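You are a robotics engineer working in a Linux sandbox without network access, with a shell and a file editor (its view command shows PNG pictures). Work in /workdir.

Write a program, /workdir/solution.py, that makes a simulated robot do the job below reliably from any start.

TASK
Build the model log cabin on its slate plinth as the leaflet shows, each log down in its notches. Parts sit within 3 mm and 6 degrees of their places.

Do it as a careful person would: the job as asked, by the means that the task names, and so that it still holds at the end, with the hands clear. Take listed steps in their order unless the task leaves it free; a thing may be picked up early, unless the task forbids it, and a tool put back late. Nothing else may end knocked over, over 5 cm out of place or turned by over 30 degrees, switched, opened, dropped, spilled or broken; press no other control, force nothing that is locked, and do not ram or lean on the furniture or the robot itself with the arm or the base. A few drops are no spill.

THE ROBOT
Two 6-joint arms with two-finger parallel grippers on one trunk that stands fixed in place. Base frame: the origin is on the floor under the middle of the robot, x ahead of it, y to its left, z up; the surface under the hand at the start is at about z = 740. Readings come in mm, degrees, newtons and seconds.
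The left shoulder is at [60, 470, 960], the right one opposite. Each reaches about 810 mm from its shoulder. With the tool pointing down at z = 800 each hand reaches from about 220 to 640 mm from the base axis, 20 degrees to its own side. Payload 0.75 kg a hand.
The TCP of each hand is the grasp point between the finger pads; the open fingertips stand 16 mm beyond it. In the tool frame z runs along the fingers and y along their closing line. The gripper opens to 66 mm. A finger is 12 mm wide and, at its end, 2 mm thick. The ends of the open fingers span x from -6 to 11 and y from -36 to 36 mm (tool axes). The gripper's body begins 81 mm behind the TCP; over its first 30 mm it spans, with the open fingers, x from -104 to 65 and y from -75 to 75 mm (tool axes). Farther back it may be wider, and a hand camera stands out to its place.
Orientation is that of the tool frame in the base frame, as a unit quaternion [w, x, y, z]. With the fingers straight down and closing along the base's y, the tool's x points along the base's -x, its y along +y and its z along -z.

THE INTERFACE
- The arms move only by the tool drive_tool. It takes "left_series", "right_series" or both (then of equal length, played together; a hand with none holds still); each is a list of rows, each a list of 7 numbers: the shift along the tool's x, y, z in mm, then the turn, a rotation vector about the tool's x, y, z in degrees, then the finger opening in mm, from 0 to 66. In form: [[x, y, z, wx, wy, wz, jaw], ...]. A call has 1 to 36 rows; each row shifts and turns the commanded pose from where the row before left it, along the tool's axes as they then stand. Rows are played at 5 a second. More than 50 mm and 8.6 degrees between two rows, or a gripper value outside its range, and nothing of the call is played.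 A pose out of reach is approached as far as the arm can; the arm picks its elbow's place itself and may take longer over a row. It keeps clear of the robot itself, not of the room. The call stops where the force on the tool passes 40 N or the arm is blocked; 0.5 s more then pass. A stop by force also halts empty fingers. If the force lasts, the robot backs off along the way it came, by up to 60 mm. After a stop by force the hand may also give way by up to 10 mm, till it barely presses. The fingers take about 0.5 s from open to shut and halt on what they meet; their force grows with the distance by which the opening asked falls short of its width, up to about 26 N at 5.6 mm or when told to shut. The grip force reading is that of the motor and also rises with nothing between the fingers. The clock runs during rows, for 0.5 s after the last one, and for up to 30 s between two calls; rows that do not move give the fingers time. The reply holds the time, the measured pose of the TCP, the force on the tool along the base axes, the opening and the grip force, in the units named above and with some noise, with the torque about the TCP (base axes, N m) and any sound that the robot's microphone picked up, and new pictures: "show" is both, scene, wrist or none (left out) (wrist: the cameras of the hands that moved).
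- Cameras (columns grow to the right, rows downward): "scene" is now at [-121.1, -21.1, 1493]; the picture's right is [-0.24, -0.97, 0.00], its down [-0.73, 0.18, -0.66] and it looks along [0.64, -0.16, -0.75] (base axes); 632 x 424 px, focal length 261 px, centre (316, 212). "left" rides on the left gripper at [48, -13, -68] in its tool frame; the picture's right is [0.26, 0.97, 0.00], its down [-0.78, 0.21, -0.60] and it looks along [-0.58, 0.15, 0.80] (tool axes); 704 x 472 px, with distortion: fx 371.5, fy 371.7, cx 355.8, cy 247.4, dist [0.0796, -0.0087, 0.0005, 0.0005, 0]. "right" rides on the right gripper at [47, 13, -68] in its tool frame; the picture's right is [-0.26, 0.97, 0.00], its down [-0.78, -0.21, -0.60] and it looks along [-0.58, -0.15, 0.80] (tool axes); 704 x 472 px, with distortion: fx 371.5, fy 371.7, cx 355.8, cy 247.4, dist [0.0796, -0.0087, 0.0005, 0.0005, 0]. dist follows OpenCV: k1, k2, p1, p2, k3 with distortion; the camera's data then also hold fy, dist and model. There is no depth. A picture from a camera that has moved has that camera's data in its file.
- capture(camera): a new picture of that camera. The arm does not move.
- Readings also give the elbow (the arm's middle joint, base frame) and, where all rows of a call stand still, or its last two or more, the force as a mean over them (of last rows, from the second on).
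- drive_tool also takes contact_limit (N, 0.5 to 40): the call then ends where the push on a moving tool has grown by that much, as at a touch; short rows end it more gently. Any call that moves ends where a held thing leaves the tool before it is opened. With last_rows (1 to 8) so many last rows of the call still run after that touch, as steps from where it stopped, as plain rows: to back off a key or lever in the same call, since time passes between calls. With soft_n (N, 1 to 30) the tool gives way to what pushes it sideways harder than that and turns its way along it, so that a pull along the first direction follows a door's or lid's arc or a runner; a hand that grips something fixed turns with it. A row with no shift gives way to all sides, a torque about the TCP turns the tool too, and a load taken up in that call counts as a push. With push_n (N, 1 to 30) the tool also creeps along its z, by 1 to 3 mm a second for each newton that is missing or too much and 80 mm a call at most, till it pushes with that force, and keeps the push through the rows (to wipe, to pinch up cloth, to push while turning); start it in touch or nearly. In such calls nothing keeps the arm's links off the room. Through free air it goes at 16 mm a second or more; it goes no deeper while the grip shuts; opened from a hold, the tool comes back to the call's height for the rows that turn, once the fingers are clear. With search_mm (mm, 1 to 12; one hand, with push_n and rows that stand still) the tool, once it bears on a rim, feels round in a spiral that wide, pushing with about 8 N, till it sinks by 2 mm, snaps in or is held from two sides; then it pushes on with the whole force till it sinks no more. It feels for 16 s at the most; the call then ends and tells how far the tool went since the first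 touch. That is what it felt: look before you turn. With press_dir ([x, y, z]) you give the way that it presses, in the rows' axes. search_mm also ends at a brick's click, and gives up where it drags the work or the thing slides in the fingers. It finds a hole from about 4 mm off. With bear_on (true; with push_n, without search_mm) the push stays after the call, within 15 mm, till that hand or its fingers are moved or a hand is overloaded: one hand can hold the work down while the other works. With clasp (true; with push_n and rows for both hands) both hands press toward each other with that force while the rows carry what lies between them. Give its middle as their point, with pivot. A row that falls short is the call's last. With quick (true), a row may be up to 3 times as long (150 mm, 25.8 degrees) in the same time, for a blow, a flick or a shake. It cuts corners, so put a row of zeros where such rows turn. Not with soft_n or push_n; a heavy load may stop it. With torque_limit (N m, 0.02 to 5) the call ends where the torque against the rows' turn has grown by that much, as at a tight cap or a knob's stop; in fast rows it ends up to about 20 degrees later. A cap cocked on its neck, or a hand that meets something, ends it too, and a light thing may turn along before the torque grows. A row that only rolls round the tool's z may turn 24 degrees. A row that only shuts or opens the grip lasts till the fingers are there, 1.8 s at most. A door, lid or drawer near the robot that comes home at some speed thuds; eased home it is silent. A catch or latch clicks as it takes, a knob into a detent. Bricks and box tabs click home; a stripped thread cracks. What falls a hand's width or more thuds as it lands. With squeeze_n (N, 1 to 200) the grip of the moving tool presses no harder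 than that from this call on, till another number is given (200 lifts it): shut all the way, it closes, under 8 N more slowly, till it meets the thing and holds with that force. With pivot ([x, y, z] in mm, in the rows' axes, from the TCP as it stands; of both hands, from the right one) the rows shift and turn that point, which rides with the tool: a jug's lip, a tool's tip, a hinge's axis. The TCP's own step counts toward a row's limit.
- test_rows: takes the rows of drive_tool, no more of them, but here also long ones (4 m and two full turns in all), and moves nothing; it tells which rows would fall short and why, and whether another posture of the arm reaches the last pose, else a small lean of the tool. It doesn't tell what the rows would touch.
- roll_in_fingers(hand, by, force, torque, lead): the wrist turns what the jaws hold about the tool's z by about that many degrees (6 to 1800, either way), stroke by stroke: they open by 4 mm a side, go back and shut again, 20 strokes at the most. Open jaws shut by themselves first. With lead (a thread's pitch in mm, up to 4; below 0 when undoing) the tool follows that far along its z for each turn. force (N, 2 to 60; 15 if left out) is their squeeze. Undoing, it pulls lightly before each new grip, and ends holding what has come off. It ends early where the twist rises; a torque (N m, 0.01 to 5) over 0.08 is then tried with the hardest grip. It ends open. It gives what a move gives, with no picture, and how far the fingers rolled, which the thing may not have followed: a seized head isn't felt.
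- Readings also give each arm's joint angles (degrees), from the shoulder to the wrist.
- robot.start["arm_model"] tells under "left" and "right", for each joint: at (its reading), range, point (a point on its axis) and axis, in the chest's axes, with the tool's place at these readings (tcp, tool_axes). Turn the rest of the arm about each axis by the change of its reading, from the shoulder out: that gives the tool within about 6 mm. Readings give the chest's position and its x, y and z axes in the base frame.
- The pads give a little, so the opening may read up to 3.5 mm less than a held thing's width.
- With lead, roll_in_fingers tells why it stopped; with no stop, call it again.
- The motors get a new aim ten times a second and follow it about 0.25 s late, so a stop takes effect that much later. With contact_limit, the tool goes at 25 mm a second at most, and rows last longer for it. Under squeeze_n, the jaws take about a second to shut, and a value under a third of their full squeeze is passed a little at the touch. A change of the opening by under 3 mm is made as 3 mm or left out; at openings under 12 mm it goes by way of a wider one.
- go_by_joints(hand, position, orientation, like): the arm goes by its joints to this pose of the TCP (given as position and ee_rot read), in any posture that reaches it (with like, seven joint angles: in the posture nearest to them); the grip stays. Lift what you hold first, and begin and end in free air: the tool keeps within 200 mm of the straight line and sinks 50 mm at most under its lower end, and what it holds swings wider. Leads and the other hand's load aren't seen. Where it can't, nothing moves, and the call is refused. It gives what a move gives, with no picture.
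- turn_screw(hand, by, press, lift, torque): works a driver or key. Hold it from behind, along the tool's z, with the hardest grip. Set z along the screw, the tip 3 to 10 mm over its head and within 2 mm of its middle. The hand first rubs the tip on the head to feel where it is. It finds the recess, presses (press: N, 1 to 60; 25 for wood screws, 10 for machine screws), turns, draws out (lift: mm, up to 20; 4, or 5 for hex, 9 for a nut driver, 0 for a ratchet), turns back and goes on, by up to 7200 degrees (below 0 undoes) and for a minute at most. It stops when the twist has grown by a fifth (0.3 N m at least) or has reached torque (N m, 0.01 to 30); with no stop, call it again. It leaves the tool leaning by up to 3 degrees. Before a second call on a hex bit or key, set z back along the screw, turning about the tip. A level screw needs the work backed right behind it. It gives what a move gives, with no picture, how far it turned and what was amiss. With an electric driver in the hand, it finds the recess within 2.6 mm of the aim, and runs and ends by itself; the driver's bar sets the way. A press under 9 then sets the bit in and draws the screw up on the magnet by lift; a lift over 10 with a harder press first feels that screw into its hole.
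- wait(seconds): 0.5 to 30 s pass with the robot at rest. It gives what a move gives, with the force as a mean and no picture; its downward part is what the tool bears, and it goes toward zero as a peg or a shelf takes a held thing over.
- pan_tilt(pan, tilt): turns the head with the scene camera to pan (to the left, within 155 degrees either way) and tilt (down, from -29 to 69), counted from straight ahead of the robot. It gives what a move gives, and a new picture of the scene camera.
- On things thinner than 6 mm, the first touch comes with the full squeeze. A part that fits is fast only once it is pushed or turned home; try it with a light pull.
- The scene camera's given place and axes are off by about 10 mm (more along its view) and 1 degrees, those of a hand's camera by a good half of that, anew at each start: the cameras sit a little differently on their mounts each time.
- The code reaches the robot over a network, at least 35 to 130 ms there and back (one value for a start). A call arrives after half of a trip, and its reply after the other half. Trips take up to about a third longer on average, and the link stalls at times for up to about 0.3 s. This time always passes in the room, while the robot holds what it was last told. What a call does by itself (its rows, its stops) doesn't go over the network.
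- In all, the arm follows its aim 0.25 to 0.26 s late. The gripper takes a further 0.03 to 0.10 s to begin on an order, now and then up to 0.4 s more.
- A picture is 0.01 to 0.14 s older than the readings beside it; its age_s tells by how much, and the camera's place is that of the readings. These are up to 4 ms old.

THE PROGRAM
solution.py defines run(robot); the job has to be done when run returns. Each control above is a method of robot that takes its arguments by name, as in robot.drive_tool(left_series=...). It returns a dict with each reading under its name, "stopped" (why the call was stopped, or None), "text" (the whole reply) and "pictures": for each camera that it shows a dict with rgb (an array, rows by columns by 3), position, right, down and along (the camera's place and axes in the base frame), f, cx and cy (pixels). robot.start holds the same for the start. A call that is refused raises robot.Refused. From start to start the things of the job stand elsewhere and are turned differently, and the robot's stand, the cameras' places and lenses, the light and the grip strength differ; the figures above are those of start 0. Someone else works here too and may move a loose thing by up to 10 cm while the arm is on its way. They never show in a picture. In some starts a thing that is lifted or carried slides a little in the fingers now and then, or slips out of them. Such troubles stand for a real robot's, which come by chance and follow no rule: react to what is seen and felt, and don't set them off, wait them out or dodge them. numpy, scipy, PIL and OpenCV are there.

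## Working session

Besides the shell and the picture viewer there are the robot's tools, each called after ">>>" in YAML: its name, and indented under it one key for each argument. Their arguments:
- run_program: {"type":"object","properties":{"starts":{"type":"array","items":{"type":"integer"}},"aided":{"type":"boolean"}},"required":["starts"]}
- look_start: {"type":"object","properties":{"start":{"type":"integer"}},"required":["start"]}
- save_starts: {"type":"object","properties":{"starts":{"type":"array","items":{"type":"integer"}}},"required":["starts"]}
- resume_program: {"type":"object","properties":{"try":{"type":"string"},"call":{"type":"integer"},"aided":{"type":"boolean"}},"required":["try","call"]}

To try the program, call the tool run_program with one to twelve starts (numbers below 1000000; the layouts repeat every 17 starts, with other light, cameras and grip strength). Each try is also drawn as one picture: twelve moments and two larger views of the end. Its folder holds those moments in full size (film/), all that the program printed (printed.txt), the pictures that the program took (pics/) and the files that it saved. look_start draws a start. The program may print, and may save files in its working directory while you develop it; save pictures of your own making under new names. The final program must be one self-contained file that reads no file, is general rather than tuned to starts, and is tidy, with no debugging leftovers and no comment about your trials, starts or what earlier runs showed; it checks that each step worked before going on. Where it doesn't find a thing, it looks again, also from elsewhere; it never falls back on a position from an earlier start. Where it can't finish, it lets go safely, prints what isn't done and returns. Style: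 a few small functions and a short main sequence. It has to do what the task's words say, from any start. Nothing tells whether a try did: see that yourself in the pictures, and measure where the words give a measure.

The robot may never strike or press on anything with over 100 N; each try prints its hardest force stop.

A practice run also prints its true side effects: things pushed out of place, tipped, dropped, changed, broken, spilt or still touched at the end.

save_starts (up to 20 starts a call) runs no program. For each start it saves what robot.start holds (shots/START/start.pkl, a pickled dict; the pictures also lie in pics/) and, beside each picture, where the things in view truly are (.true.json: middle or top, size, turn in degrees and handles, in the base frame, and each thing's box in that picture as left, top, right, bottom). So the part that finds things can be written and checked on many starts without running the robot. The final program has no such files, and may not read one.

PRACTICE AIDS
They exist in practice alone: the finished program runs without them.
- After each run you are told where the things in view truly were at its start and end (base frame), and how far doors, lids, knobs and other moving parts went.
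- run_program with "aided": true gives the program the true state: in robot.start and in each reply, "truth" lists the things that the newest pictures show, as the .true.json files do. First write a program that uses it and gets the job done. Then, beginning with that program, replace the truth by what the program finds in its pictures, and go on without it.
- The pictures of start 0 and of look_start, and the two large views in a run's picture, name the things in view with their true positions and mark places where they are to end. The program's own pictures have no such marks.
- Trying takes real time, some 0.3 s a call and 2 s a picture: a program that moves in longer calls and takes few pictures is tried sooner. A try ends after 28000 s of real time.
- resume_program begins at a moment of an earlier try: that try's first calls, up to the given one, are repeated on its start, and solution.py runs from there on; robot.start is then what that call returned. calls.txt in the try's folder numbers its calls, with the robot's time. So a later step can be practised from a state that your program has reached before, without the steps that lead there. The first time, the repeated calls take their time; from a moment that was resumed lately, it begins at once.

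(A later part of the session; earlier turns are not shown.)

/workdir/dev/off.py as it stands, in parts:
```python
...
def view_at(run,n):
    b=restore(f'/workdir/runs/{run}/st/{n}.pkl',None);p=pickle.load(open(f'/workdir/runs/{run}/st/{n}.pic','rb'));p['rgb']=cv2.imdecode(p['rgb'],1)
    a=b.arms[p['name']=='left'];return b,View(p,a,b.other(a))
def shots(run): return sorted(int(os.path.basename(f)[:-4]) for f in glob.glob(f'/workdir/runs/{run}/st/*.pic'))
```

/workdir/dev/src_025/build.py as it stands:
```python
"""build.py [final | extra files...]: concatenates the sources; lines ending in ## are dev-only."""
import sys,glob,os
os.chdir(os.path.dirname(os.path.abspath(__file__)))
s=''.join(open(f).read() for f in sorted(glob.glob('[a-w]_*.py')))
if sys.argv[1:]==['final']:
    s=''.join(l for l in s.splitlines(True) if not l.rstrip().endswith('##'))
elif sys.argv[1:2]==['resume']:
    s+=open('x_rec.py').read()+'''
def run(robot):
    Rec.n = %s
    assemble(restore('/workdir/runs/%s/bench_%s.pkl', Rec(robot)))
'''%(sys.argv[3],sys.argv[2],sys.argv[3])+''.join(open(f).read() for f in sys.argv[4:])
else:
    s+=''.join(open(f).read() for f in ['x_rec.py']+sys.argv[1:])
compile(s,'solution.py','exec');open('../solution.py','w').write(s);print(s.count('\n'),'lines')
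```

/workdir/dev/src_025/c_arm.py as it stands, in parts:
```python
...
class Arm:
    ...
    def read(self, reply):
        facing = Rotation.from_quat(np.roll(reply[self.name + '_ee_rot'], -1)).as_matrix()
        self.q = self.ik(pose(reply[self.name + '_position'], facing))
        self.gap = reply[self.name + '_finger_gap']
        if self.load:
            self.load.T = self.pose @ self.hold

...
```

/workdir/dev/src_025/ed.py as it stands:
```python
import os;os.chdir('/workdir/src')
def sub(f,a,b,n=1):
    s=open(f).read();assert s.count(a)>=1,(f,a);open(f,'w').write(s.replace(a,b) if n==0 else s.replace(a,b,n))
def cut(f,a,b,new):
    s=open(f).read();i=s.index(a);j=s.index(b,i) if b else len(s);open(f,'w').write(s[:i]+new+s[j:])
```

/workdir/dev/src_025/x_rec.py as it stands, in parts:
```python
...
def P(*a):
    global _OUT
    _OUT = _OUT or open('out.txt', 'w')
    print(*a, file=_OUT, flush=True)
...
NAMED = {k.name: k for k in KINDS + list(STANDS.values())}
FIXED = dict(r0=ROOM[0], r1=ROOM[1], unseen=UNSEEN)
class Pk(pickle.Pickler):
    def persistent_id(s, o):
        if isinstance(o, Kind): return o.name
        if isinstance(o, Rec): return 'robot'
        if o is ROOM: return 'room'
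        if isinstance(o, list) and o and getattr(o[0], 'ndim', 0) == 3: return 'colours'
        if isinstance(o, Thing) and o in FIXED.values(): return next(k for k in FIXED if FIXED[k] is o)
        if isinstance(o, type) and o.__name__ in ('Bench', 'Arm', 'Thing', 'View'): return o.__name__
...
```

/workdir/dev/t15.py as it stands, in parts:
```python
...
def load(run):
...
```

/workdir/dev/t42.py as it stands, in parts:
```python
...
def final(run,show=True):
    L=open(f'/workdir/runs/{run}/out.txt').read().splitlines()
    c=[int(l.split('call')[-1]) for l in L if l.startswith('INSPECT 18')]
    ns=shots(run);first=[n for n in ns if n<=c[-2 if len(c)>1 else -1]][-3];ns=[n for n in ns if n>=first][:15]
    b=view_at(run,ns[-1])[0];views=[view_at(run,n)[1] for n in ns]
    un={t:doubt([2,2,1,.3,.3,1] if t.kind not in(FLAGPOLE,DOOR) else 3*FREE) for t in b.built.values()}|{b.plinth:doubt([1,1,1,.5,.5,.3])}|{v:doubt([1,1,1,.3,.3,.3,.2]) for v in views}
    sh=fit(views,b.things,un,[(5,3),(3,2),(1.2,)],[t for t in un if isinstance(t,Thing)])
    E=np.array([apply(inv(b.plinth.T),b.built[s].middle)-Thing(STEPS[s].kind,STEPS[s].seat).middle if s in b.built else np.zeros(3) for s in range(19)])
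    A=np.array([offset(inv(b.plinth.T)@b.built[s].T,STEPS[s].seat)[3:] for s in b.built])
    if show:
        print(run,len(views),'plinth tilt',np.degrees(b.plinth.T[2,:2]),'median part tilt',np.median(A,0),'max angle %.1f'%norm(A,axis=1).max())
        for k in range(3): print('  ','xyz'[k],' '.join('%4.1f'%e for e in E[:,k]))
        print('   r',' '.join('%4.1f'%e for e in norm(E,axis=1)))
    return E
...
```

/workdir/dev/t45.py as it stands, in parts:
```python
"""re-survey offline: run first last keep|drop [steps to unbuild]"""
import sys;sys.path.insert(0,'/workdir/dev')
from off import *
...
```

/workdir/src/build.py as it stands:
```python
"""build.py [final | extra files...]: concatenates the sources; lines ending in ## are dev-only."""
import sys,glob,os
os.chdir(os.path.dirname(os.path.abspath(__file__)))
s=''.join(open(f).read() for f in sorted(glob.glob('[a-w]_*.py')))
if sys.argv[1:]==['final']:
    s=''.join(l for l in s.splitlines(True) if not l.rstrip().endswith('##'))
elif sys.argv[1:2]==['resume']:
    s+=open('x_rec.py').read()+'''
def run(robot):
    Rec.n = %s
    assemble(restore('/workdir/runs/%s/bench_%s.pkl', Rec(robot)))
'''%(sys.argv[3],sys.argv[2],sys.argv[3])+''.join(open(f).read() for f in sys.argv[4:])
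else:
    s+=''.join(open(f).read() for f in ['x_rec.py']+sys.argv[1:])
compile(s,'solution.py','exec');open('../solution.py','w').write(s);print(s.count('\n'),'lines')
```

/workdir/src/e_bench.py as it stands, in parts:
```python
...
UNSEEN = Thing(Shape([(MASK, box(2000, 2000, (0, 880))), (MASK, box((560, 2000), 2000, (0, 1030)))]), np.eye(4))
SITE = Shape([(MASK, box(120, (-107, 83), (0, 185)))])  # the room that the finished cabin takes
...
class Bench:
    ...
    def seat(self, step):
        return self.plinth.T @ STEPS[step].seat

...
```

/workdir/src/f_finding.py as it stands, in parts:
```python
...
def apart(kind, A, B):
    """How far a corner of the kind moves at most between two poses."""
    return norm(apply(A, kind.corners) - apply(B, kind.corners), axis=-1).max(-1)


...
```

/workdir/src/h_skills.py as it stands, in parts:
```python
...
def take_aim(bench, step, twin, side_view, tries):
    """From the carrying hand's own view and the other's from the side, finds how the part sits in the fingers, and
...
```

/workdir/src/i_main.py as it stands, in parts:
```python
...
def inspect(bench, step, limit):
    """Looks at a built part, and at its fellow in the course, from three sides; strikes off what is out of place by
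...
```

>>> run_program:
  starts: [17,18,19,20,23,25,29,30,32]
  aided: true

```text
start 17: the program crashed; ended at 58 s after 28 calls; force stops 0; side effects: none; picture: runs/026_start17/film.png
truly, at the start (base frame, mm): cabin plinth middle [436.0, -211.0, 757.0], turned -85.0 degrees; short log middle [278.0, -443.0, 759.0], turned -92.0 degrees; long log middle [269.0, 149.0, 759.0], turned -89.0 degrees; short log middle [330.0, -445.0, 759.0], turned -92.0 degrees; long log middle [323.0, 109.0, 759.0], turned 80.0 degrees; short log middle [382.0, -447.0, 759.0], turned -92.0 degrees; long log middle [373.0, 150.0, 759.0], turned -89.0 degrees; short log middle [433.0, -450.0, 759.0], turned -92.0 degrees; long log middle [425.0, 150.0, 759.0], turned -89.0 degrees; short log middle [485.0, -452.0, 759.0], turned -92.0 degrees; long log middle [477.0, 151.0, 759.0], turned -89.0 degrees; short log middle [537.0, -454.0, 759.0], turned -92.0 degrees; long log middle [529.0, 151.0, 759.0], turned -89.0 degrees; gable middle [271.0, -597.0, 772.0], turned -92.0 degrees; gable middle [323.0, -599.0, 772.0], turned -92.0 degrees; long log middle [475.0, 32.0, 759.0], turned -177.0 degrees
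truly, at the end (base frame, mm): cabin plinth middle [436.0, -211.0, 757.0], turned -85.0 degrees; short log middle [278.0, -443.0, 759.0], turned -92.0 degrees; long log middle [269.0, 149.0, 759.0], turned -89.0 degrees; short log middle [330.0, -445.0, 759.0], turned -92.0 degrees; long log middle [323.0, 109.0, 759.0], turned 80.0 degrees; short log middle [382.0, -447.0, 759.0], turned -92.0 degrees; long log middle [373.0, 150.0, 759.0], turned -89.0 degrees; short log middle [433.0, -450.0, 759.0], turned -92.0 degrees; long log middle [425.0, 150.0, 759.0], turned -89.0 degrees; short log middle [485.0, -452.0, 759.0], turned -92.0 degrees; long log middle [477.0, 151.0, 759.0], turned -89.0 degrees; short log middle [537.0, -454.0, 759.0], turned -92.0 degrees; long log middle [529.0, 151.0, 759.0], turned -89.0 degrees; gable middle [271.0, -597.0, 772.0], turned -92.0 degrees; gable middle [323.0, -599.0, 772.0], turned -92.0 degrees; long log middle [475.0, 32.0, 759.0], turned -177.0 degrees
Traceback (most recent call last):
  File "solution.py", line 1568, in run
    assemble(bench)
    ~~~~~~~~^^^^^^^
  File "solution.py", line 1535, in assemble
    survey(bench, take_bearings(bench))
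    ~~~~~~^^^^^^^^^^^^^^^^^^^^^^^^^^^^^
  File "solution.py", line 1105, in survey
    views, number = views + sweep(bench, 0), 0
                            ~~~~~^^^^^^^^^^
  File "solution.py", line 1085, in sweep
    for view in bench.look((x, y, TABLE), 300, side(bearing + 40 * (-1) ** (k + number), 20 + 5 * number))]
                ~~~~~~~~~~^^^^^^^^^^^^^^^^^^^^^^^^^^^^^^^^^^^^^^^^^^^^^^^^^^^^^^^^^^^^^^^^^^^^^^^^^^^^^^^^
  File "solution.py", line 879, in look
    return [self.snap(arm)]
            ~~~~~~~~~^^^^^
  File "solution.py", line 854, in snap
    note(self) ##
    ~~~~^^^^^^
  File "solution.py", line 1607, in note
    os.makedirs('st', exist_ok=True); Pk(open('st/%d.pkl' % Rec.n, 'wb')).dump(bench)
                                      ~~~~~~~~~~~~~~~~~~~~~~~~~~~~~~~~~~~~~~~~^^^^^^^
_pickle.PicklingError: Can't pickle <class '<run_path>.Shape'>: import of module '<run_path>' failed

start 18: the program crashed; ended at 48 s after 28 calls; force stops 0; side effects: none; picture: runs/026_start18/film.png
truly, at the start (base frame, mm): cabin plinth middle [416.0, -189.0, 757.0], turned -5.0 degrees; short log middle [270.0, -458.0, 759.0], turned -88.0 degrees; long log middle [261.0, 145.0, 759.0], turned -85.0 degrees; short log middle [322.0, -456.0, 759.0], turned -88.0 degrees; long log middle [313.0, 149.0, 759.0], turned -85.0 degrees; short log middle [374.0, -455.0, 759.0], turned -88.0 degrees; long log middle [365.0, 154.0, 759.0], turned -85.0 degrees; short log middle [426.0, -453.0, 759.0], turned -88.0 degrees; long log middle [417.0, 159.0, 759.0], turned -85.0 degrees; short log middle [478.0, -451.0, 759.0], turned -88.0 degrees; long log middle [468.0, 164.0, 759.0], turned -85.0 degrees; short log middle [530.0, -449.0,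 759.0], turned -88.0 degrees; long log middle [520.0, 168.0, 759.0], turned -85.0 degrees; gable middle [276.0, -612.0, 772.0], turned -88.0 degrees; gable middle [327.0, -610.0, 772.0], turned -88.0 degrees; long log middle [402.0, 35.0, 759.0], turned 5.0 degrees
truly, at the end (base frame, mm): cabin plinth middle [416.0, -189.0, 757.0], turned -5.0 degrees; short log middle [270.0, -458.0, 759.0], turned -88.0 degrees; long log middle [261.0, 145.0, 759.0], turned -85.0 degrees; short log middle [322.0, -456.0, 759.0], turned -88.0 degrees; long log middle [313.0, 149.0, 759.0], turned -85.0 degrees; short log middle [374.0, -455.0, 759.0], turned -88.0 degrees; long log middle [365.0, 154.0, 759.0], turned -85.0 degrees; short log middle [426.0, -453.0, 759.0], turned -88.0 degrees; long log middle [417.0, 159.0, 759.0], turned -85.0 degrees; short log middle [478.0, -451.0, 759.0], turned -88.0 degrees; long log middle [468.0, 164.0, 759.0], turned -85.0 degrees; short log middle [530.0, -449.0, 759.0], turned -88.0 degrees; long log middle [520.0, 168.0, 759.0], turned -85.0 degrees; gable middle [276.0, -612.0, 772.0], turned -88.0 degrees; gable middle [327.0, -610.0, 772.0], turned -88.0 degrees; long log middle [402.0, 35.0, 759.0], turned 5.0 degrees
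Traceback (most recent call last):
  File "solution.py", line 1568, in run
    assemble(bench)
    ~~~~~~~~^^^^^^^
  File "solution.py", line 1535, in assemble
    survey(bench, take_bearings(bench))
    ~~~~~~^^^^^^^^^^^^^^^^^^^^^^^^^^^^^
  File "solution.py", line 1105, in survey
    views, number = views + sweep(bench, 0), 0
                            ~~~~~^^^^^^^^^^
  File "solution.py", line 1085, in sweep
    for view in bench.look((x, y, TABLE), 300, side(bearing + 40 * (-1) ** (k + number), 20 + 5 * number))]
                ~~~~~~~~~~^^^^^^^^^^^^^^^^^^^^^^^^^^^^^^^^^^^^^^^^^^^^^^^^^^^^^^^^^^^^^^^^^^^^^^^^^^^^^^^^
  File "solution.py", line 879, in look
    return [self.snap(arm)]
            ~~~~~~~~~^^^^^
  File "solution.py", line 854, in snap
    note(self) ##
    ~~~~^^^^^^
  File "solution.py", line 1607, in note
    os.makedirs('st', exist_ok=True); Pk(open('st/%d.pkl' % Rec.n, 'wb')).dump(bench)
                                      ~~~~~~~~~~~~~~~~~~~~~~~~~~~~~~~~~~~~~~~~^^^^^^^
_pickle.PicklingError: Can't pickle <class '<run_path>.Shape'>: import of module '<run_path>' failed

start 19: the program crashed; ended at 75 s after 30 calls; force stops 0; side effects: none; picture: runs/026_start19/film.png
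truly, at the start (base frame, mm): cabin plinth middle [450.0, -311.0, 757.0], turned 174.0 degrees; short log middle [327.0, -549.0, 759.0], turned -93.0 degrees; long log middle [321.0, 83.0, 759.0], turned -97.0 degrees; short log middle [379.0, -551.0, 759.0], turned -93.0 degrees; long log middle [373.0, 77.0, 759.0], turned -97.0 degrees; short log middle [431.0, -554.0, 759.0], turned -93.0 degrees; long log middle [424.0, 71.0, 759.0], turned -97.0 degrees; short log middle [483.0, -556.0, 759.0], turned -93.0 degrees; long log middle [476.0, 65.0, 759.0], turned -97.0 degrees; short log middle [535.0, -559.0, 759.0], turned -93.0 degrees; long log middle [527.0, 59.0, 759.0], turned -97.0 degrees; short log middle [587.0, -562.0, 759.0], turned -93.0 degrees; long log middle [579.0, 53.0, 759.0], turned -97.0 degrees; gable middle [320.0, -702.0, 772.0], turned -93.0 degrees; gable middle [372.0, -705.0, 772.0], turned -93.0 degrees; long log middle [436.0, -53.0, 759.0], turned -7.0 degrees
truly, at the end (base frame, mm): cabin plinth middle [450.0, -311.0, 757.0], turned 174.0 degrees; short log middle [327.0, -549.0, 759.0], turned -93.0 degrees; long log middle [321.0, 83.0, 759.0], turned -97.0 degrees; short log middle [379.0, -551.0, 759.0], turned -93.0 degrees; long log middle [373.0, 77.0, 759.0], turned -97.0 degrees; short log middle [431.0, -554.0, 759.0], turned -93.0 degrees; long log middle [424.0, 71.0, 759.0], turned -97.0 degrees; short log middle [483.0, -556.0, 759.0], turned -93.0 degrees; long log middle [476.0, 65.0, 759.0], turned -97.0 degrees; short log middle [535.0, -559.0, 759.0], turned -93.0 degrees; long log middle [527.0, 59.0, 759.0], turned -97.0 degrees; short log middle [587.0, -562.0, 759.0], turned -93.0 degrees; long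 log middle [579.0, 53.0, 759.0], turned -97.0 degrees; gable middle [320.0, -702.0, 772.0], turned -93.0 degrees; gable middle [372.0, -705.0, 772.0], turned -93.0 degrees; long log middle [436.0, -53.0, 759.0], turned -7.0 degrees
Traceback (most recent call last):
  File "solution.py", line 1568, in run
    assemble(bench)
    ~~~~~~~~^^^^^^^
  File "solution.py", line 1535, in assemble
    survey(bench, take_bearings(bench))
    ~~~~~~^^^^^^^^^^^^^^^^^^^^^^^^^^^^^
  File "solution.py", line 1105, in survey
    views, number = views + sweep(bench, 0), 0
                            ~~~~~^^^^^^^^^^
  File "solution.py", line 1085, in sweep
    for view in bench.look((x, y, TABLE), 300, side(bearing + 40 * (-1) ** (k + number), 20 + 5 * number))]
                ~~~~~~~~~~^^^^^^^^^^^^^^^^^^^^^^^^^^^^^^^^^^^^^^^^^^^^^^^^^^^^^^^^^^^^^^^^^^^^^^^^^^^^^^^^
  File "solution.py", line 879, in look
    return [self.snap(arm)]
            ~~~~~~~~~^^^^^
  File "solution.py", line 854, in snap
    note(self) ##
    ~~~~^^^^^^
  File "solution.py", line 1607, in note
    os.makedirs('st', exist_ok=True); Pk(open('st/%d.pkl' % Rec.n, 'wb')).dump(bench)
                                      ~~~~~~~~~~~~~~~~~~~~~~~~~~~~~~~~~~~~~~~~^^^^^^^
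_pickle.PicklingError: Can't pickle <class '<run_path>.Shape'>: import of module '<run_path>' failed

start 20: the program crashed; ended at 82 s after 31 calls; force stops 0; side effects: none; picture: runs/026_start20/film.png
truly, at the start (base frame, mm): cabin plinth middle [379.0, -323.0, 757.0], turned -91.0 degrees; short log middle [227.0, -555.0, 759.0], turned -92.0 degrees; long log middle [225.0, 40.0, 759.0], turned -89.0 degrees; short log middle [279.0, -556.0, 759.0], turned -92.0 degrees; long log middle [277.0, 42.0, 759.0], turned -89.0 degrees; short log middle [331.0, -558.0, 759.0], turned -92.0 degrees; long log middle [332.0, 24.0, 759.0], turned 99.0 degrees; short log middle [382.0, -559.0, 759.0], turned -92.0 degrees; long log middle [381.0, 44.0, 759.0], turned -89.0 degrees; short log middle [434.0, -561.0, 759.0], turned -92.0 degrees; long log middle [433.0, 45.0, 759.0], turned -89.0 degrees; short log middle [486.0, -562.0, 759.0], turned -92.0 degrees; long log middle [537.0, 57.0, 750.0], turned 92.0 degrees; gable middle [222.0, -709.0, 772.0], turned -92.0 degrees; gable middle [274.0, -710.0, 772.0], turned -92.0 degrees; long log middle [358.0, -79.0, 759.0], turned 1.0 degrees
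truly, at the end (base frame, mm): cabin plinth middle [379.0, -323.0, 757.0], turned -91.0 degrees; short log middle [227.0, -555.0, 759.0], turned -92.0 degrees; long log middle [225.0, 40.0, 759.0], turned -89.0 degrees; short log middle [279.0, -556.0, 759.0], turned -92.0 degrees; long log middle [277.0, 42.0, 759.0], turned -89.0 degrees; short log middle [331.0, -558.0, 759.0], turned -92.0 degrees; long log middle [332.0, 24.0, 759.0], turned 99.0 degrees; short log middle [382.0, -559.0, 759.0], turned -92.0 degrees; long log middle [381.0, 44.0, 759.0], turned -89.0 degrees; short log middle [434.0, -561.0, 759.0], turned -92.0 degrees; long log middle [433.0, 45.0, 759.0], turned -89.0 degrees; short log middle [486.0, -562.0, 759.0], turned -92.0 degrees; long log middle [537.0, 57.0, 750.0], turned 92.0 degrees; gable middle [222.0, -709.0, 772.0], turned -92.0 degrees; gable middle [274.0, -710.0, 772.0], turned -92.0 degrees; long log middle [358.0, -79.0, 759.0], turned 1.0 degrees
Traceback (most recent call last):
  File "solution.py", line 1568, in run
    assemble(bench)
    ~~~~~~~~^^^^^^^
  File "solution.py", line 1535, in assemble
    survey(bench, take_bearings(bench))
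    ~~~~~~^^^^^^^^^^^^^^^^^^^^^^^^^^^^^
  File "solution.py", line 1105, in survey
    views, number = views + sweep(bench, 0), 0
                            ~~~~~^^^^^^^^^^
  File "solution.py", line 1085, in sweep
    for view in bench.look((x, y, TABLE), 300, side(bearing + 40 * (-1) ** (k + number), 20 + 5 * number))]
                ~~~~~~~~~~^^^^^^^^^^^^^^^^^^^^^^^^^^^^^^^^^^^^^^^^^^^^^^^^^^^^^^^^^^^^^^^^^^^^^^^^^^^^^^^^
  File "solution.py", line 879, in look
    return [self.snap(arm)]
            ~~~~~~~~~^^^^^
  File "solution.py", line 854, in snap
    note(self) ##
    ~~~~^^^^^^
  File "solution.py", line 1607, in note
    os.makedirs('st', exist_ok=True); Pk(open('st/%d.pkl' % Rec.n, 'wb')).dump(bench)
                                      ~~~~~~~~~~~~~~~~~~~~~~~~~~~~~~~~~~~~~~~~^^^^^^^
_pickle.PicklingError: Can't pickle <class '<run_path>.Shape'>: import of module '<run_path>' failed

start 23: the program crashed; ended at 61 s after 29 calls; force stops 0; side effects: none; picture: runs/026_start23/film.png
truly, at the start (base frame, mm): cabin plinth middle [404.0, -131.0, 757.0], turned 86.0 degrees; short log middle [274.0, -352.0, 759.0], turned -88.0 degrees; long log middle [271.0, 278.0, 759.0], turned -94.0 degrees; short log middle [326.0, -350.0, 759.0], turned -88.0 degrees; long log middle [312.0, 330.0, 759.0], turned 83.0 degrees; short log middle [378.0, -348.0, 759.0], turned -88.0 degrees; long log middle [375.0, 270.0, 759.0], turned -94.0 degrees; short log middle [430.0, -347.0, 759.0], turned -88.0 degrees; long log middle [426.0, 266.0, 759.0], turned -94.0 degrees; short log middle [482.0, -345.0, 759.0], turned -88.0 degrees; long log middle [478.0, 262.0, 759.0], turned -94.0 degrees; short log middle [534.0, -343.0, 759.0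], turned -88.0 degrees; long log middle [576.0, 310.0, 757.0], turned -63.0 degrees; gable middle [280.0, -506.0, 772.0], turned -88.0 degrees; gable middle [332.0, -504.0, 772.0], turned -88.0 degrees; long log middle [391.0, 146.0, 759.0], turned -4.0 degrees
truly, at the end (base frame, mm): cabin plinth middle [404.0, -131.0, 757.0], turned 86.0 degrees; short log middle [274.0, -352.0, 759.0], turned -88.0 degrees; long log middle [271.0, 278.0, 759.0], turned -94.0 degrees; short log middle [326.0, -350.0, 759.0], turned -88.0 degrees; long log middle [312.0, 330.0, 759.0], turned 83.0 degrees; short log middle [378.0, -348.0, 759.0], turned -88.0 degrees; long log middle [375.0, 270.0, 759.0], turned -94.0 degrees; short log middle [430.0, -347.0, 759.0], turned -88.0 degrees; long log middle [426.0, 266.0, 759.0], turned -94.0 degrees; short log middle [482.0, -345.0, 759.0], turned -88.0 degrees; long log middle [478.0, 262.0, 759.0], turned -94.0 degrees; short log middle [534.0, -343.0, 759.0], turned -88.0 degrees; long log middle [576.0, 310.0, 757.0], turned -63.0 degrees; gable middle [280.0, -506.0, 772.0], turned -88.0 degrees; gable middle [332.0, -504.0, 772.0], turned -88.0 degrees; long log middle [391.0, 146.0, 759.0], turned -4.0 degrees
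Traceback (most recent call last):
  File "solution.py", line 1568, in run
    assemble(bench)
    ~~~~~~~~^^^^^^^
  File "solution.py", line 1535, in assemble
    survey(bench, take_bearings(bench))
    ~~~~~~^^^^^^^^^^^^^^^^^^^^^^^^^^^^^
  File "solution.py", line 1105, in survey
    views, number = views + sweep(bench, 0), 0
                            ~~~~~^^^^^^^^^^
  File "solution.py", line 1085, in sweep
    for view in bench.look((x, y, TABLE), 300, side(bearing + 40 * (-1) ** (k + number), 20 + 5 * number))]
                ~~~~~~~~~~^^^^^^^^^^^^^^^^^^^^^^^^^^^^^^^^^^^^^^^^^^^^^^^^^^^^^^^^^^^^^^^^^^^^^^^^^^^^^^^^
  File "solution.py", line 879, in look
    return [self.snap(arm)]
            ~~~~~~~~~^^^^^
  File "solution.py", line 854, in snap
    note(self) ##
    ~~~~^^^^^^
  File "solution.py", line 1607, in note
    os.makedirs('st', exist_ok=True); Pk(open('st/%d.pkl' % Rec.n, 'wb')).dump(bench)
                                      ~~~~~~~~~~~~~~~~~~~~~~~~~~~~~~~~~~~~~~~~^^^^^^^
_pickle.PicklingError: Can't pickle <class '<run_path>.Shape'>: import of module '<run_path>' failed

start 25: the program crashed; ended at 64 s after 29 calls; force stops 0; side effects: none; picture: runs/026_start25/film.png
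truly, at the start (base frame, mm): cabin plinth middle [415.0, -318.0, 757.0], turned -81.0 degrees; short log middle [244.0, -471.0, 759.0], turned -87.0 degrees; long log middle [211.0, 63.0, 759.0], turned -90.0 degrees; short log middle [282.0, -538.0, 759.0], turned -90.0 degrees; long log middle [263.0, 63.0, 759.0], turned -90.0 degrees; short log middle [334.0, -538.0, 759.0], turned -90.0 degrees; long log middle [315.0, 63.0, 759.0], turned -90.0 degrees; short log middle [386.0, -538.0, 759.0], turned -90.0 degrees; long log middle [367.0, 62.0, 759.0], turned -90.0 degrees; short log middle [438.0, -538.0, 759.0], turned -90.0 degrees; long log middle [419.0, 62.0, 759.0], turned -90.0 degrees; short log middle [490.0, -538.0, 759.0], turned -90.0 degrees; long log middle [480.0, 130.0, 759.0], turned -78.0 degrees; gable middle [230.0, -692.0, 772.0], turned -90.0 degrees; gable middle [311.0, -686.0, 772.0], turned 82.0 degrees; long log middle [295.0, -59.0, 759.0], turned 2.0 degrees
truly, at the end (base frame, mm): cabin plinth middle [415.0, -318.0, 757.0], turned -81.0 degrees; short log middle [244.0, -471.0, 759.0], turned -87.0 degrees; long log middle [211.0, 63.0, 759.0], turned -90.0 degrees; short log middle [282.0, -538.0, 759.0], turned -90.0 degrees; long log middle [263.0, 63.0, 759.0], turned -90.0 degrees; short log middle [334.0, -538.0, 759.0], turned -90.0 degrees; long log middle [315.0, 63.0, 759.0], turned -90.0 degrees; short log middle [386.0, -538.0, 759.0], turned -90.0 degrees; long log middle [367.0, 62.0, 759.0], turned -90.0 degrees; short log middle [438.0, -538.0, 759.0], turned -90.0 degrees; long log middle [419.0, 62.0, 759.0], turned -90.0 degrees; short log middle [490.0, -538.0, 759.0], turned -90.0 degrees; long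 log middle [480.0, 130.0, 759.0], turned -78.0 degrees; gable middle [230.0, -692.0, 772.0], turned -90.0 degrees; gable middle [311.0, -686.0, 772.0], turned 82.0 degrees; long log middle [295.0, -59.0, 759.0], turned 2.0 degrees
Traceback (most recent call last):
  File "solution.py", line 1568, in run
    assemble(bench)
    ~~~~~~~~^^^^^^^
  File "solution.py", line 1535, in assemble
    survey(bench, take_bearings(bench))
    ~~~~~~^^^^^^^^^^^^^^^^^^^^^^^^^^^^^
  File "solution.py", line 1105, in survey
    views, number = views + sweep(bench, 0), 0
                            ~~~~~^^^^^^^^^^
  File "solution.py", line 1085, in sweep
    for view in bench.look((x, y, TABLE), 300, side(bearing + 40 * (-1) ** (k + number), 20 + 5 * number))]
                ~~~~~~~~~~^^^^^^^^^^^^^^^^^^^^^^^^^^^^^^^^^^^^^^^^^^^^^^^^^^^^^^^^^^^^^^^^^^^^^^^^^^^^^^^^
  File "solution.py", line 879, in look
    return [self.snap(arm)]
            ~~~~~~~~~^^^^^
  File "solution.py", line 854, in snap
    note(self) ##
    ~~~~^^^^^^
  File "solution.py", line 1607, in note
    os.makedirs('st', exist_ok=True); Pk(open('st/%d.pkl' % Rec.n, 'wb')).dump(bench)
                                      ~~~~~~~~~~~~~~~~~~~~~~~~~~~~~~~~~~~~~~~~^^^^^^^
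_pickle.PicklingError: Can't pickle <class '<run_path>.Shape'>: import of module '<run_path>' failed

start 29: the program crashed; ended at 59 s after 28 calls; force stops 0; side effects: none; picture: runs/026_start29/film.png
truly, at the start (base frame, mm): cabin plinth middle [473.0, -310.0, 757.0], turned -95.0 degrees; short log middle [324.0, -535.0, 759.0], turned -91.0 degrees; long log middle [324.0, 88.0, 759.0], turned -92.0 degrees; short log middle [376.0, -536.0, 759.0], turned -91.0 degrees; long log middle [376.0, 86.0, 759.0], turned -92.0 degrees; short log middle [428.0, -536.0, 759.0], turned -91.0 degrees; long log middle [428.0, 84.0, 759.0], turned -92.0 degrees; short log middle [480.0, -537.0, 759.0], turned -91.0 degrees; long log middle [480.0, 82.0, 759.0], turned -92.0 degrees; short log middle [532.0, -538.0, 759.0], turned -91.0 degrees; long log middle [532.0, 79.0, 759.0], turned -92.0 degrees; short log middle [584.0, -538.0, 759.0], turned -91.0 degrees; long log middle [627.0, 75.0, 757.0], turned 56.0 degrees; gable middle [322.0, -689.0, 772.0], turned -91.0 degrees; gable middle [374.0, -690.0, 772.0], turned -91.0 degrees; long log middle [481.0, -38.0, 759.0], turned -174.0 degrees
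truly, at the end (base frame, mm): cabin plinth middle [473.0, -310.0, 757.0], turned -95.0 degrees; short log middle [324.0, -535.0, 759.0], turned -91.0 degrees; long log middle [324.0, 88.0, 759.0], turned -92.0 degrees; short log middle [376.0, -536.0, 759.0], turned -91.0 degrees; long log middle [376.0, 86.0, 759.0], turned -92.0 degrees; short log middle [428.0, -536.0, 759.0], turned -91.0 degrees; long log middle [428.0, 84.0, 759.0], turned -92.0 degrees; short log middle [480.0, -537.0, 759.0], turned -91.0 degrees; long log middle [480.0, 82.0, 759.0], turned -92.0 degrees; short log middle [532.0, -538.0, 759.0], turned -91.0 degrees; long log middle [532.0, 79.0, 759.0], turned -92.0 degrees; short log middle [584.0, -538.0, 759.0], turned -91.0 degrees; long log middle [627.0, 75.0, 757.0], turned 56.0 degrees; gable middle [322.0, -689.0, 772.0], turned -91.0 degrees; gable middle [374.0, -690.0, 772.0], turned -91.0 degrees; long log middle [481.0, -38.0, 759.0], turned -174.0 degrees
Traceback (most recent call last):
  File "solution.py", line 1568, in run
    assemble(bench)
    ~~~~~~~~^^^^^^^
  File "solution.py", line 1535, in assemble
    survey(bench, take_bearings(bench))
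    ~~~~~~^^^^^^^^^^^^^^^^^^^^^^^^^^^^^
  File "solution.py", line 1105, in survey
    views, number = views + sweep(bench, 0), 0
                            ~~~~~^^^^^^^^^^
  File "solution.py", line 1085, in sweep
    for view in bench.look((x, y, TABLE), 300, side(bearing + 40 * (-1) ** (k + number), 20 + 5 * number))]
                ~~~~~~~~~~^^^^^^^^^^^^^^^^^^^^^^^^^^^^^^^^^^^^^^^^^^^^^^^^^^^^^^^^^^^^^^^^^^^^^^^^^^^^^^^^
  File "solution.py", line 879, in look
    return [self.snap(arm)]
            ~~~~~~~~~^^^^^
  File "solution.py", line 854, in snap
    note(self) ##
    ~~~~^^^^^^
  File "solution.py", line 1607, in note
    os.makedirs('st', exist_ok=True); Pk(open('st/%d.pkl' % Rec.n, 'wb')).dump(bench)
                                      ~~~~~~~~~~~~~~~~~~~~~~~~~~~~~~~~~~~~~~~~^^^^^^^
_pickle.PicklingError: Can't pickle <class '<run_path>.Shape'>: import of module '<run_path>' failed

start 30: the program crashed; ended at 53 s after 28 calls; force stops 0; side effects: none; picture: runs/026_start30/film.png
truly, at the start (base frame, mm): cabin plinth middle [398.0, -229.0, 757.0], turned -91.0 degrees; short log middle [230.0, -438.0, 759.0], turned -90.0 degrees; long log middle [210.0, 176.0, 759.0], turned -91.0 degrees; short log middle [282.0, -438.0, 759.0], turned -90.0 degrees; long log middle [263.0, 218.0, 759.0], turned 100.0 degrees; short log middle [334.0, -438.0, 759.0], turned -90.0 degrees; long log middle [314.0, 174.0, 759.0], turned -91.0 degrees; short log middle [386.0, -438.0, 759.0], turned -90.0 degrees; long log middle [366.0, 173.0, 759.0], turned -91.0 degrees; short log middle [438.0, -438.0, 759.0], turned -90.0 degrees; long log middle [418.0, 172.0, 759.0], turned -91.0 degrees; short log middle [490.0, -438.0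, 759.0], turned -90.0 degrees; long log middle [470.0, 171.0, 759.0], turned -91.0 degrees; gable middle [230.0, -592.0, 772.0], turned -90.0 degrees; gable middle [282.0, -592.0, 772.0], turned -90.0 degrees; long log middle [381.0, 50.0, 759.0], turned 172.0 degrees
truly, at the end (base frame, mm): cabin plinth middle [398.0, -229.0, 757.0], turned -91.0 degrees; short log middle [230.0, -438.0, 759.0], turned -90.0 degrees; long log middle [210.0, 176.0, 759.0], turned -91.0 degrees; short log middle [282.0, -438.0, 759.0], turned -90.0 degrees; long log middle [263.0, 218.0, 759.0], turned 100.0 degrees; short log middle [334.0, -438.0, 759.0], turned -90.0 degrees; long log middle [314.0, 174.0, 759.0], turned -91.0 degrees; short log middle [386.0, -438.0, 759.0], turned -90.0 degrees; long log middle [366.0, 173.0, 759.0], turned -91.0 degrees; short log middle [438.0, -438.0, 759.0], turned -90.0 degrees; long log middle [418.0, 172.0, 759.0], turned -91.0 degrees; short log middle [490.0, -438.0, 759.0], turned -90.0 degrees; long log middle [470.0, 171.0, 759.0], turned -91.0 degrees; gable middle [230.0, -592.0, 772.0], turned -90.0 degrees; gable middle [282.0, -592.0, 772.0], turned -90.0 degrees; long log middle [381.0, 50.0, 759.0], turned 172.0 degrees
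Traceback (most recent call last):
  File "solution.py", line 1568, in run
    assemble(bench)
    ~~~~~~~~^^^^^^^
  File "solution.py", line 1535, in assemble
    survey(bench, take_bearings(bench))
    ~~~~~~^^^^^^^^^^^^^^^^^^^^^^^^^^^^^
  File "solution.py", line 1105, in survey
    views, number = views + sweep(bench, 0), 0
                            ~~~~~^^^^^^^^^^
  File "solution.py", line 1085, in sweep
    for view in bench.look((x, y, TABLE), 300, side(bearing + 40 * (-1) ** (k + number), 20 + 5 * number))]
                ~~~~~~~~~~^^^^^^^^^^^^^^^^^^^^^^^^^^^^^^^^^^^^^^^^^^^^^^^^^^^^^^^^^^^^^^^^^^^^^^^^^^^^^^^^
  File "solution.py", line 879, in look
    return [self.snap(arm)]
            ~~~~~~~~~^^^^^
  File "solution.py", line 854, in snap
    note(self) ##
    ~~~~^^^^^^
  File "solution.py", line 1607, in note
    os.makedirs('st', exist_ok=True); Pk(open('st/%d.pkl' % Rec.n, 'wb')).dump(bench)
                                      ~~~~~~~~~~~~~~~~~~~~~~~~~~~~~~~~~~~~~~~~^^^^^^^
_pickle.PicklingError: Can't pickle <class '<run_path>.Shape'>: import of module '<run_path>' failed

start 32: the program crashed; ended at 59 s after 28 calls; force stops 0; side effects: none; picture: runs/026_start32/film.png
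truly, at the start (base frame, mm): cabin plinth middle [382.0, -184.0, 757.0], turned 6.0 degrees; short log middle [280.0, -438.0, 759.0], turned -90.0 degrees; long log middle [272.0, 145.0, 759.0], turned -87.0 degrees; short log middle [332.0, -438.0, 759.0], turned -90.0 degrees; long log middle [324.0, 148.0, 759.0], turned -87.0 degrees; short log middle [384.0, -438.0, 759.0], turned -90.0 degrees; long log middle [376.0, 150.0, 759.0], turned -87.0 degrees; short log middle [436.0, -438.0, 759.0], turned -90.0 degrees; long log middle [427.0, 153.0, 759.0], turned -87.0 degrees; short log middle [488.0, -438.0, 759.0], turned -90.0 degrees; long log middle [479.0, 155.0, 759.0], turned -87.0 degrees; short log middle [540.0, -438.0, 759.0], turned -90.0 degrees; long log middle [564.0, 161.0, 758.0], turned 126.0 degrees; gable middle [280.0, -592.0, 772.0], turned -90.0 degrees; gable middle [332.0, -592.0, 772.0], turned -90.0 degrees; long log middle [461.0, 41.0, 759.0], turned -3.0 degrees
truly, at the end (base frame, mm): cabin plinth middle [382.0, -184.0, 757.0], turned 6.0 degrees; short log middle [280.0, -438.0, 759.0], turned -90.0 degrees; long log middle [272.0, 145.0, 759.0], turned -87.0 degrees; short log middle [332.0, -438.0, 759.0], turned -90.0 degrees; long log middle [324.0, 148.0, 759.0], turned -87.0 degrees; short log middle [384.0, -438.0, 759.0], turned -90.0 degrees; long log middle [376.0, 150.0, 759.0], turned -87.0 degrees; short log middle [436.0, -438.0, 759.0], turned -90.0 degrees; long log middle [427.0, 153.0, 759.0], turned -87.0 degrees; short log middle [488.0, -438.0, 759.0], turned -90.0 degrees; long log middle [479.0, 155.0, 759.0], turned -87.0 degrees; short log middle [540.0, -438.0, 759.0], turned -90.0 degrees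; long log middle [564.0, 161.0, 758.0], turned 126.0 degrees; gable middle [280.0, -592.0, 772.0], turned -90.0 degrees; gable middle [332.0, -592.0, 772.0], turned -90.0 degrees; long log middle [461.0, 41.0, 759.0], turned -3.0 degrees
Traceback (most recent call last):
  File "solution.py", line 1568, in run
    assemble(bench)
    ~~~~~~~~^^^^^^^
  File "solution.py", line 1535, in assemble
    survey(bench, take_bearings(bench))
    ~~~~~~^^^^^^^^^^^^^^^^^^^^^^^^^^^^^
  File "solution.py", line 1105, in survey
    views, number = views + sweep(bench, 0), 0
                            ~~~~~^^^^^^^^^^
  File "solution.py", line 1085, in sweep
    for view in bench.look((x, y, TABLE), 300, side(bearing + 40 * (-1) ** (k + number), 20 + 5 * number))]
                ~~~~~~~~~~^^^^^^^^^^^^^^^^^^^^^^^^^^^^^^^^^^^^^^^^^^^^^^^^^^^^^^^^^^^^^^^^^^^^^^^^^^^^^^^^
  File "solution.py", line 879, in look
    return [self.snap(arm)]
            ~~~~~~~~~^^^^^
  File "solution.py", line 854, in snap
    note(self) ##
    ~~~~^^^^^^
  File "solution.py", line 1607, in note
    os.makedirs('st', exist_ok=True); Pk(open('st/%d.pkl' % Rec.n, 'wb')).dump(bench)
                                      ~~~~~~~~~~~~~~~~~~~~~~~~~~~~~~~~~~~~~~~~^^^^^^^
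_pickle.PicklingError: Can't pickle <class '<run_path>.Shape'>: import of module '<run_path>' failed
```

```bash
cd /workdir/src; cat > /tmp/e4.py <<'E'
import sys;sys.path.insert(0,'/workdir/src')
from ed import *
sub('x_rec.py',"unseen=UNSEEN)","unseen=UNSEEN, site=SITE)")
sub('x_rec.py',"isinstance(o, Thing) and o in","isinstance(o, (Thing, Shape)) and o in")
open('x_rec.py','a').write('''_run = run
def run(robot):
    try: _run(robot)
    except Exception: P('CRASH', traceback.format_exc())
''')
E
python /tmp/e4.py; python build.py; cd ../dev; cat fake.py | head -40; cat > t46.py <<'E'
"""offline: new inspect / take_aim on recorded views"""
import sys,re;sys.path.insert(0,'/workdir/dev')
from off import *
run=sys.argv[1];L=open(f'/workdir/runs/{run}/out.txt').read().splitlines();N=shots(run)
def views(b,ns):
    V=[view_at(run,n)[1] for n in ns]
    for v in V: v.arm=b.arms[v.arm.name=='left'];v.load=v.arm.load
    return V
for i,l in enumerate(L):
    if l.startswith('STEP'): step=int(l.split()[1])
    if l.startswith('  hold') and L[i-1].startswith('  cabin') and step in eval(sys.argv[2]):
        n=int(l.split()[-1]);k=N.index(n);b=view_at(run,n)[0];V=views(b,N[k-1:k+1]);b.snap=lambda a:V[1];arm=V[1].arm
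        twin=arm.load.kind.alike[apart(arm.load.kind,b.seat(step)@arm.load.kind.alike,arm.load.T).argmin()]
        print('OLD',L[i+1][60:]);t=time.time();S.P=lambda *a:a[0].startswith('  aim') and print('NEW',*a[2:]);take_aim(b,step,twin,V[0],1);S.P=print
    if l.startswith('INSPECT %d '%step if 'step' in dir() else 'x') and step in eval(sys.argv[2]):
        n=int(l.split()[-1]);k=N.index(n);b=view_at(run,n)[0];V=views(b,N[k-2:k+1]);b.look=lambda *a:[V.pop()]
        print('OLD',l);t=time.time();print(inspect(b,step,9),'%.1f s'%(time.time()-t))
E
OMP_NUM_THREADS=1 python t46.py 025_start21 "[0,11,16,17]" | cut -c1-170
```

```text
1616 lines
import sys,pickle,json,os;sys.path.insert(0,'/workdir')
import solution as S,numpy as np
class Fake:
    Refused=KeyError
    def __init__(s,n):
        s.start=pickle.load(open(f'/workdir/shots/{n}/start.pkl','rb'));s.start['truth']=json.load(open(f'/workdir/shots/{n}/pics/000_scene.true.json'))['things']
        s.r=dict(s.start);s.T={h:S.pose(s.r[h+'_position'],S.Rotation.from_quat(np.roll(s.r[h+'_ee_rot'],-1)).as_matrix()) for h in('left','right')}
    def drive_tool(s,**k):
        for h in s.T:
            for row in k.get(h+'_series',[]):
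                assert np.linalg.norm(row[:3])<=50 and np.linalg.norm(row[3:6])<=8.6,row
                s.T[h]=s.T[h]@S.pose(row[:3],S.rot(row[3:6]));s.r[h+'_finger_gap']=row[6]
            s.r[h+'_position']=s.T[h][:3,3];s.r[h+'_ee_rot']=np.roll(S.Rotation.from_matrix(s.T[h][:3,:3]).as_quat(),1)
        return dict(s.r)
    def capture(s,camera): return dict(s.r)
if __name__=='__main__':
    os.chdir('/tmp');S.run(Fake(int(sys.argv[1])));print(open('out.txt').read())
OLD  [0. 0. 0. 0. 0. 0.] part [ 3.86 -1.64 42.05 -0.14  0.22  0.28] rise 42.2
NEW seat [0. 0. 0. 0. 0. 0.] part [ 3.87 -1.64 42.08 -0.2   0.24  0.26] rise 42.3
OLD  [0. 0. 0. 0. 0. 0.] part [ 0.3  -0.02  0.49  0.16 -0.44  0.33] rise 0.7
NEW seat [0. 0. 0. 0. 0. 0.] part [ 0.3  -0.02  0.54  0.16 -0.44  0.33] rise 0.8
OLD INSPECT 0 short log 0.70 0.78 [ 0.18  0.06 -0.06  0.13 -0.3   0.  ] off 0.2 rise 0.1 call 127
INSPECT 0 short log 0.71 0.78 [ 0.17  0.08 -0.01  0.1  -0.33  0.  ] off 0.2 rise 0.2 call 0
  ALL 0.2 tilt [-0.03 -0.03] z 740.0
True 0.2 s
OLD  [-0.7   0.45  0.    0.    0.    0.  ] part [ 0.73 -4.51 35.14 -0.52  0.47 -0.15] rise 35.9
NEW seat [-0.72  0.46  0.    0.    0.    0.  ] part [ 0.75 -4.4  35.4  -0.51  0.46 -0.14] rise 36.1
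OLD  [-0.97  0.46  0.    0.    0.    0.  ] part [-2.11  1.87 -0.35 -0.01  0.18  0.05] rise -0.1
NEW seat [-1.01  0.46  0.    0.    0.    0.  ] part [-2.18  1.93 -0.02  0.06  0.2   0.09] rise 0.3
OLD INSPECT 11 long log 0.79 0.79 [ 0.23 -0.57 -0.29  0.46  0.17 -0.23] off 0.7 rise 0.0 call 955
INSPECT 10 long log 0.79 0.80 [ 0.01 -0.16 -0.19 -1.77  0.05  0.13] off 0.3 rise 0.2 call 0
INSPECT 11 long log 0.79 0.80 [ 0.22 -0.58  0.04  0.45  0.17 -0.23] off 0.6 rise 0.4 call 0
  ALL 0.7 0.6 0.9 1.5 0.6 1.5 1.0 0.6 0.3 0.4 0.3 0.6 tilt [-0.01  0.  ] z 740.0
True 0.8 s
OLD  [0.03 1.47 0.   0.   0.   0.  ] part [ 0.88 -4.45 38.93 -0.42  0.31  0.23] rise 39.9
NEW seat [0.03 1.47 0.   0.   0.   0.  ] part [ 1.03 -4.45 39.53 -0.42  0.26  0.23] rise 40.4
OLD  [0.03 1.47 0.   0.   0.   0.  ] part [-0.44  1.88 -0.77  0.32  0.23 -0.08] rise -0.0
NEW seat [0.03 1.47 0.   0.   0.   0.  ] part [-0.45  1.88 -0.17  0.31  0.23 -0.07] rise 0.6
OLD INSPECT 16 roof 0.73 0.79 [ 0.74  1.5  -0.61 -0.05  0.15 -0.1 ] off 1.8 rise -0.3 call 1363
INSPECT 16 roof 0.73 0.79 [ 0.7   1.5   0.03 -0.06  0.13 -0.11] off 1.7 rise 0.3 call 0
  ALL 0.8 0.8 1.1 1.5 0.7 1.7 0.9 0.9 0.3 0.4 0.6 2.6 0.5 2.2 2.2 1.5 1.7 tilt [-0.   -0.01] z 740.0
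True 0.8 s
OLD  [ 0.97  1.7  -0.75 -0.05  0.15  0.  ] part [ 2.8  -6.16 45.55 -0.52  0.17 -0.23] rise 46.4
NEW seat [ 0.97  1.7  -0.15 -0.05  0.15  0.  ] part [ 2.81 -6.12 46.21 -0.42  0.16 -0.24] rise 46.4
OLD  [ 0.96  1.82 -0.75 -0.05  0.15  0.02] part [ 1.11  1.05 -0.75 -0.63  0.11 -0.17] rise 0.1
NEW seat [ 0.96  1.82 -0.15 -0.05  0.15  0.02] part [ 1.11  1.05 -0.15 -0.63  0.11 -0.17] rise 0.1
OLD INSPECT 17 chimney 0.78 0.81 [ 0.26  1.37 -0.57 -0.21 -0.01  0.1 ] off 1.6 rise -0.5 call 1438
INSPECT 17 chimney 0.78 0.81 [ 0.28  1.36  0.08 -0.22 -0.01  0.09] off 1.5 rise 0.1 call 0
  ALL 0.9 0.8 0.9 1.5 0.7 1.7 1.0 0.9 0.3 0.4 0.6 2.6 0.5 2.2 2.2 1.5 1.7 1.5 tilt [-0.  0.] z 740.0
True 0.6 s
```

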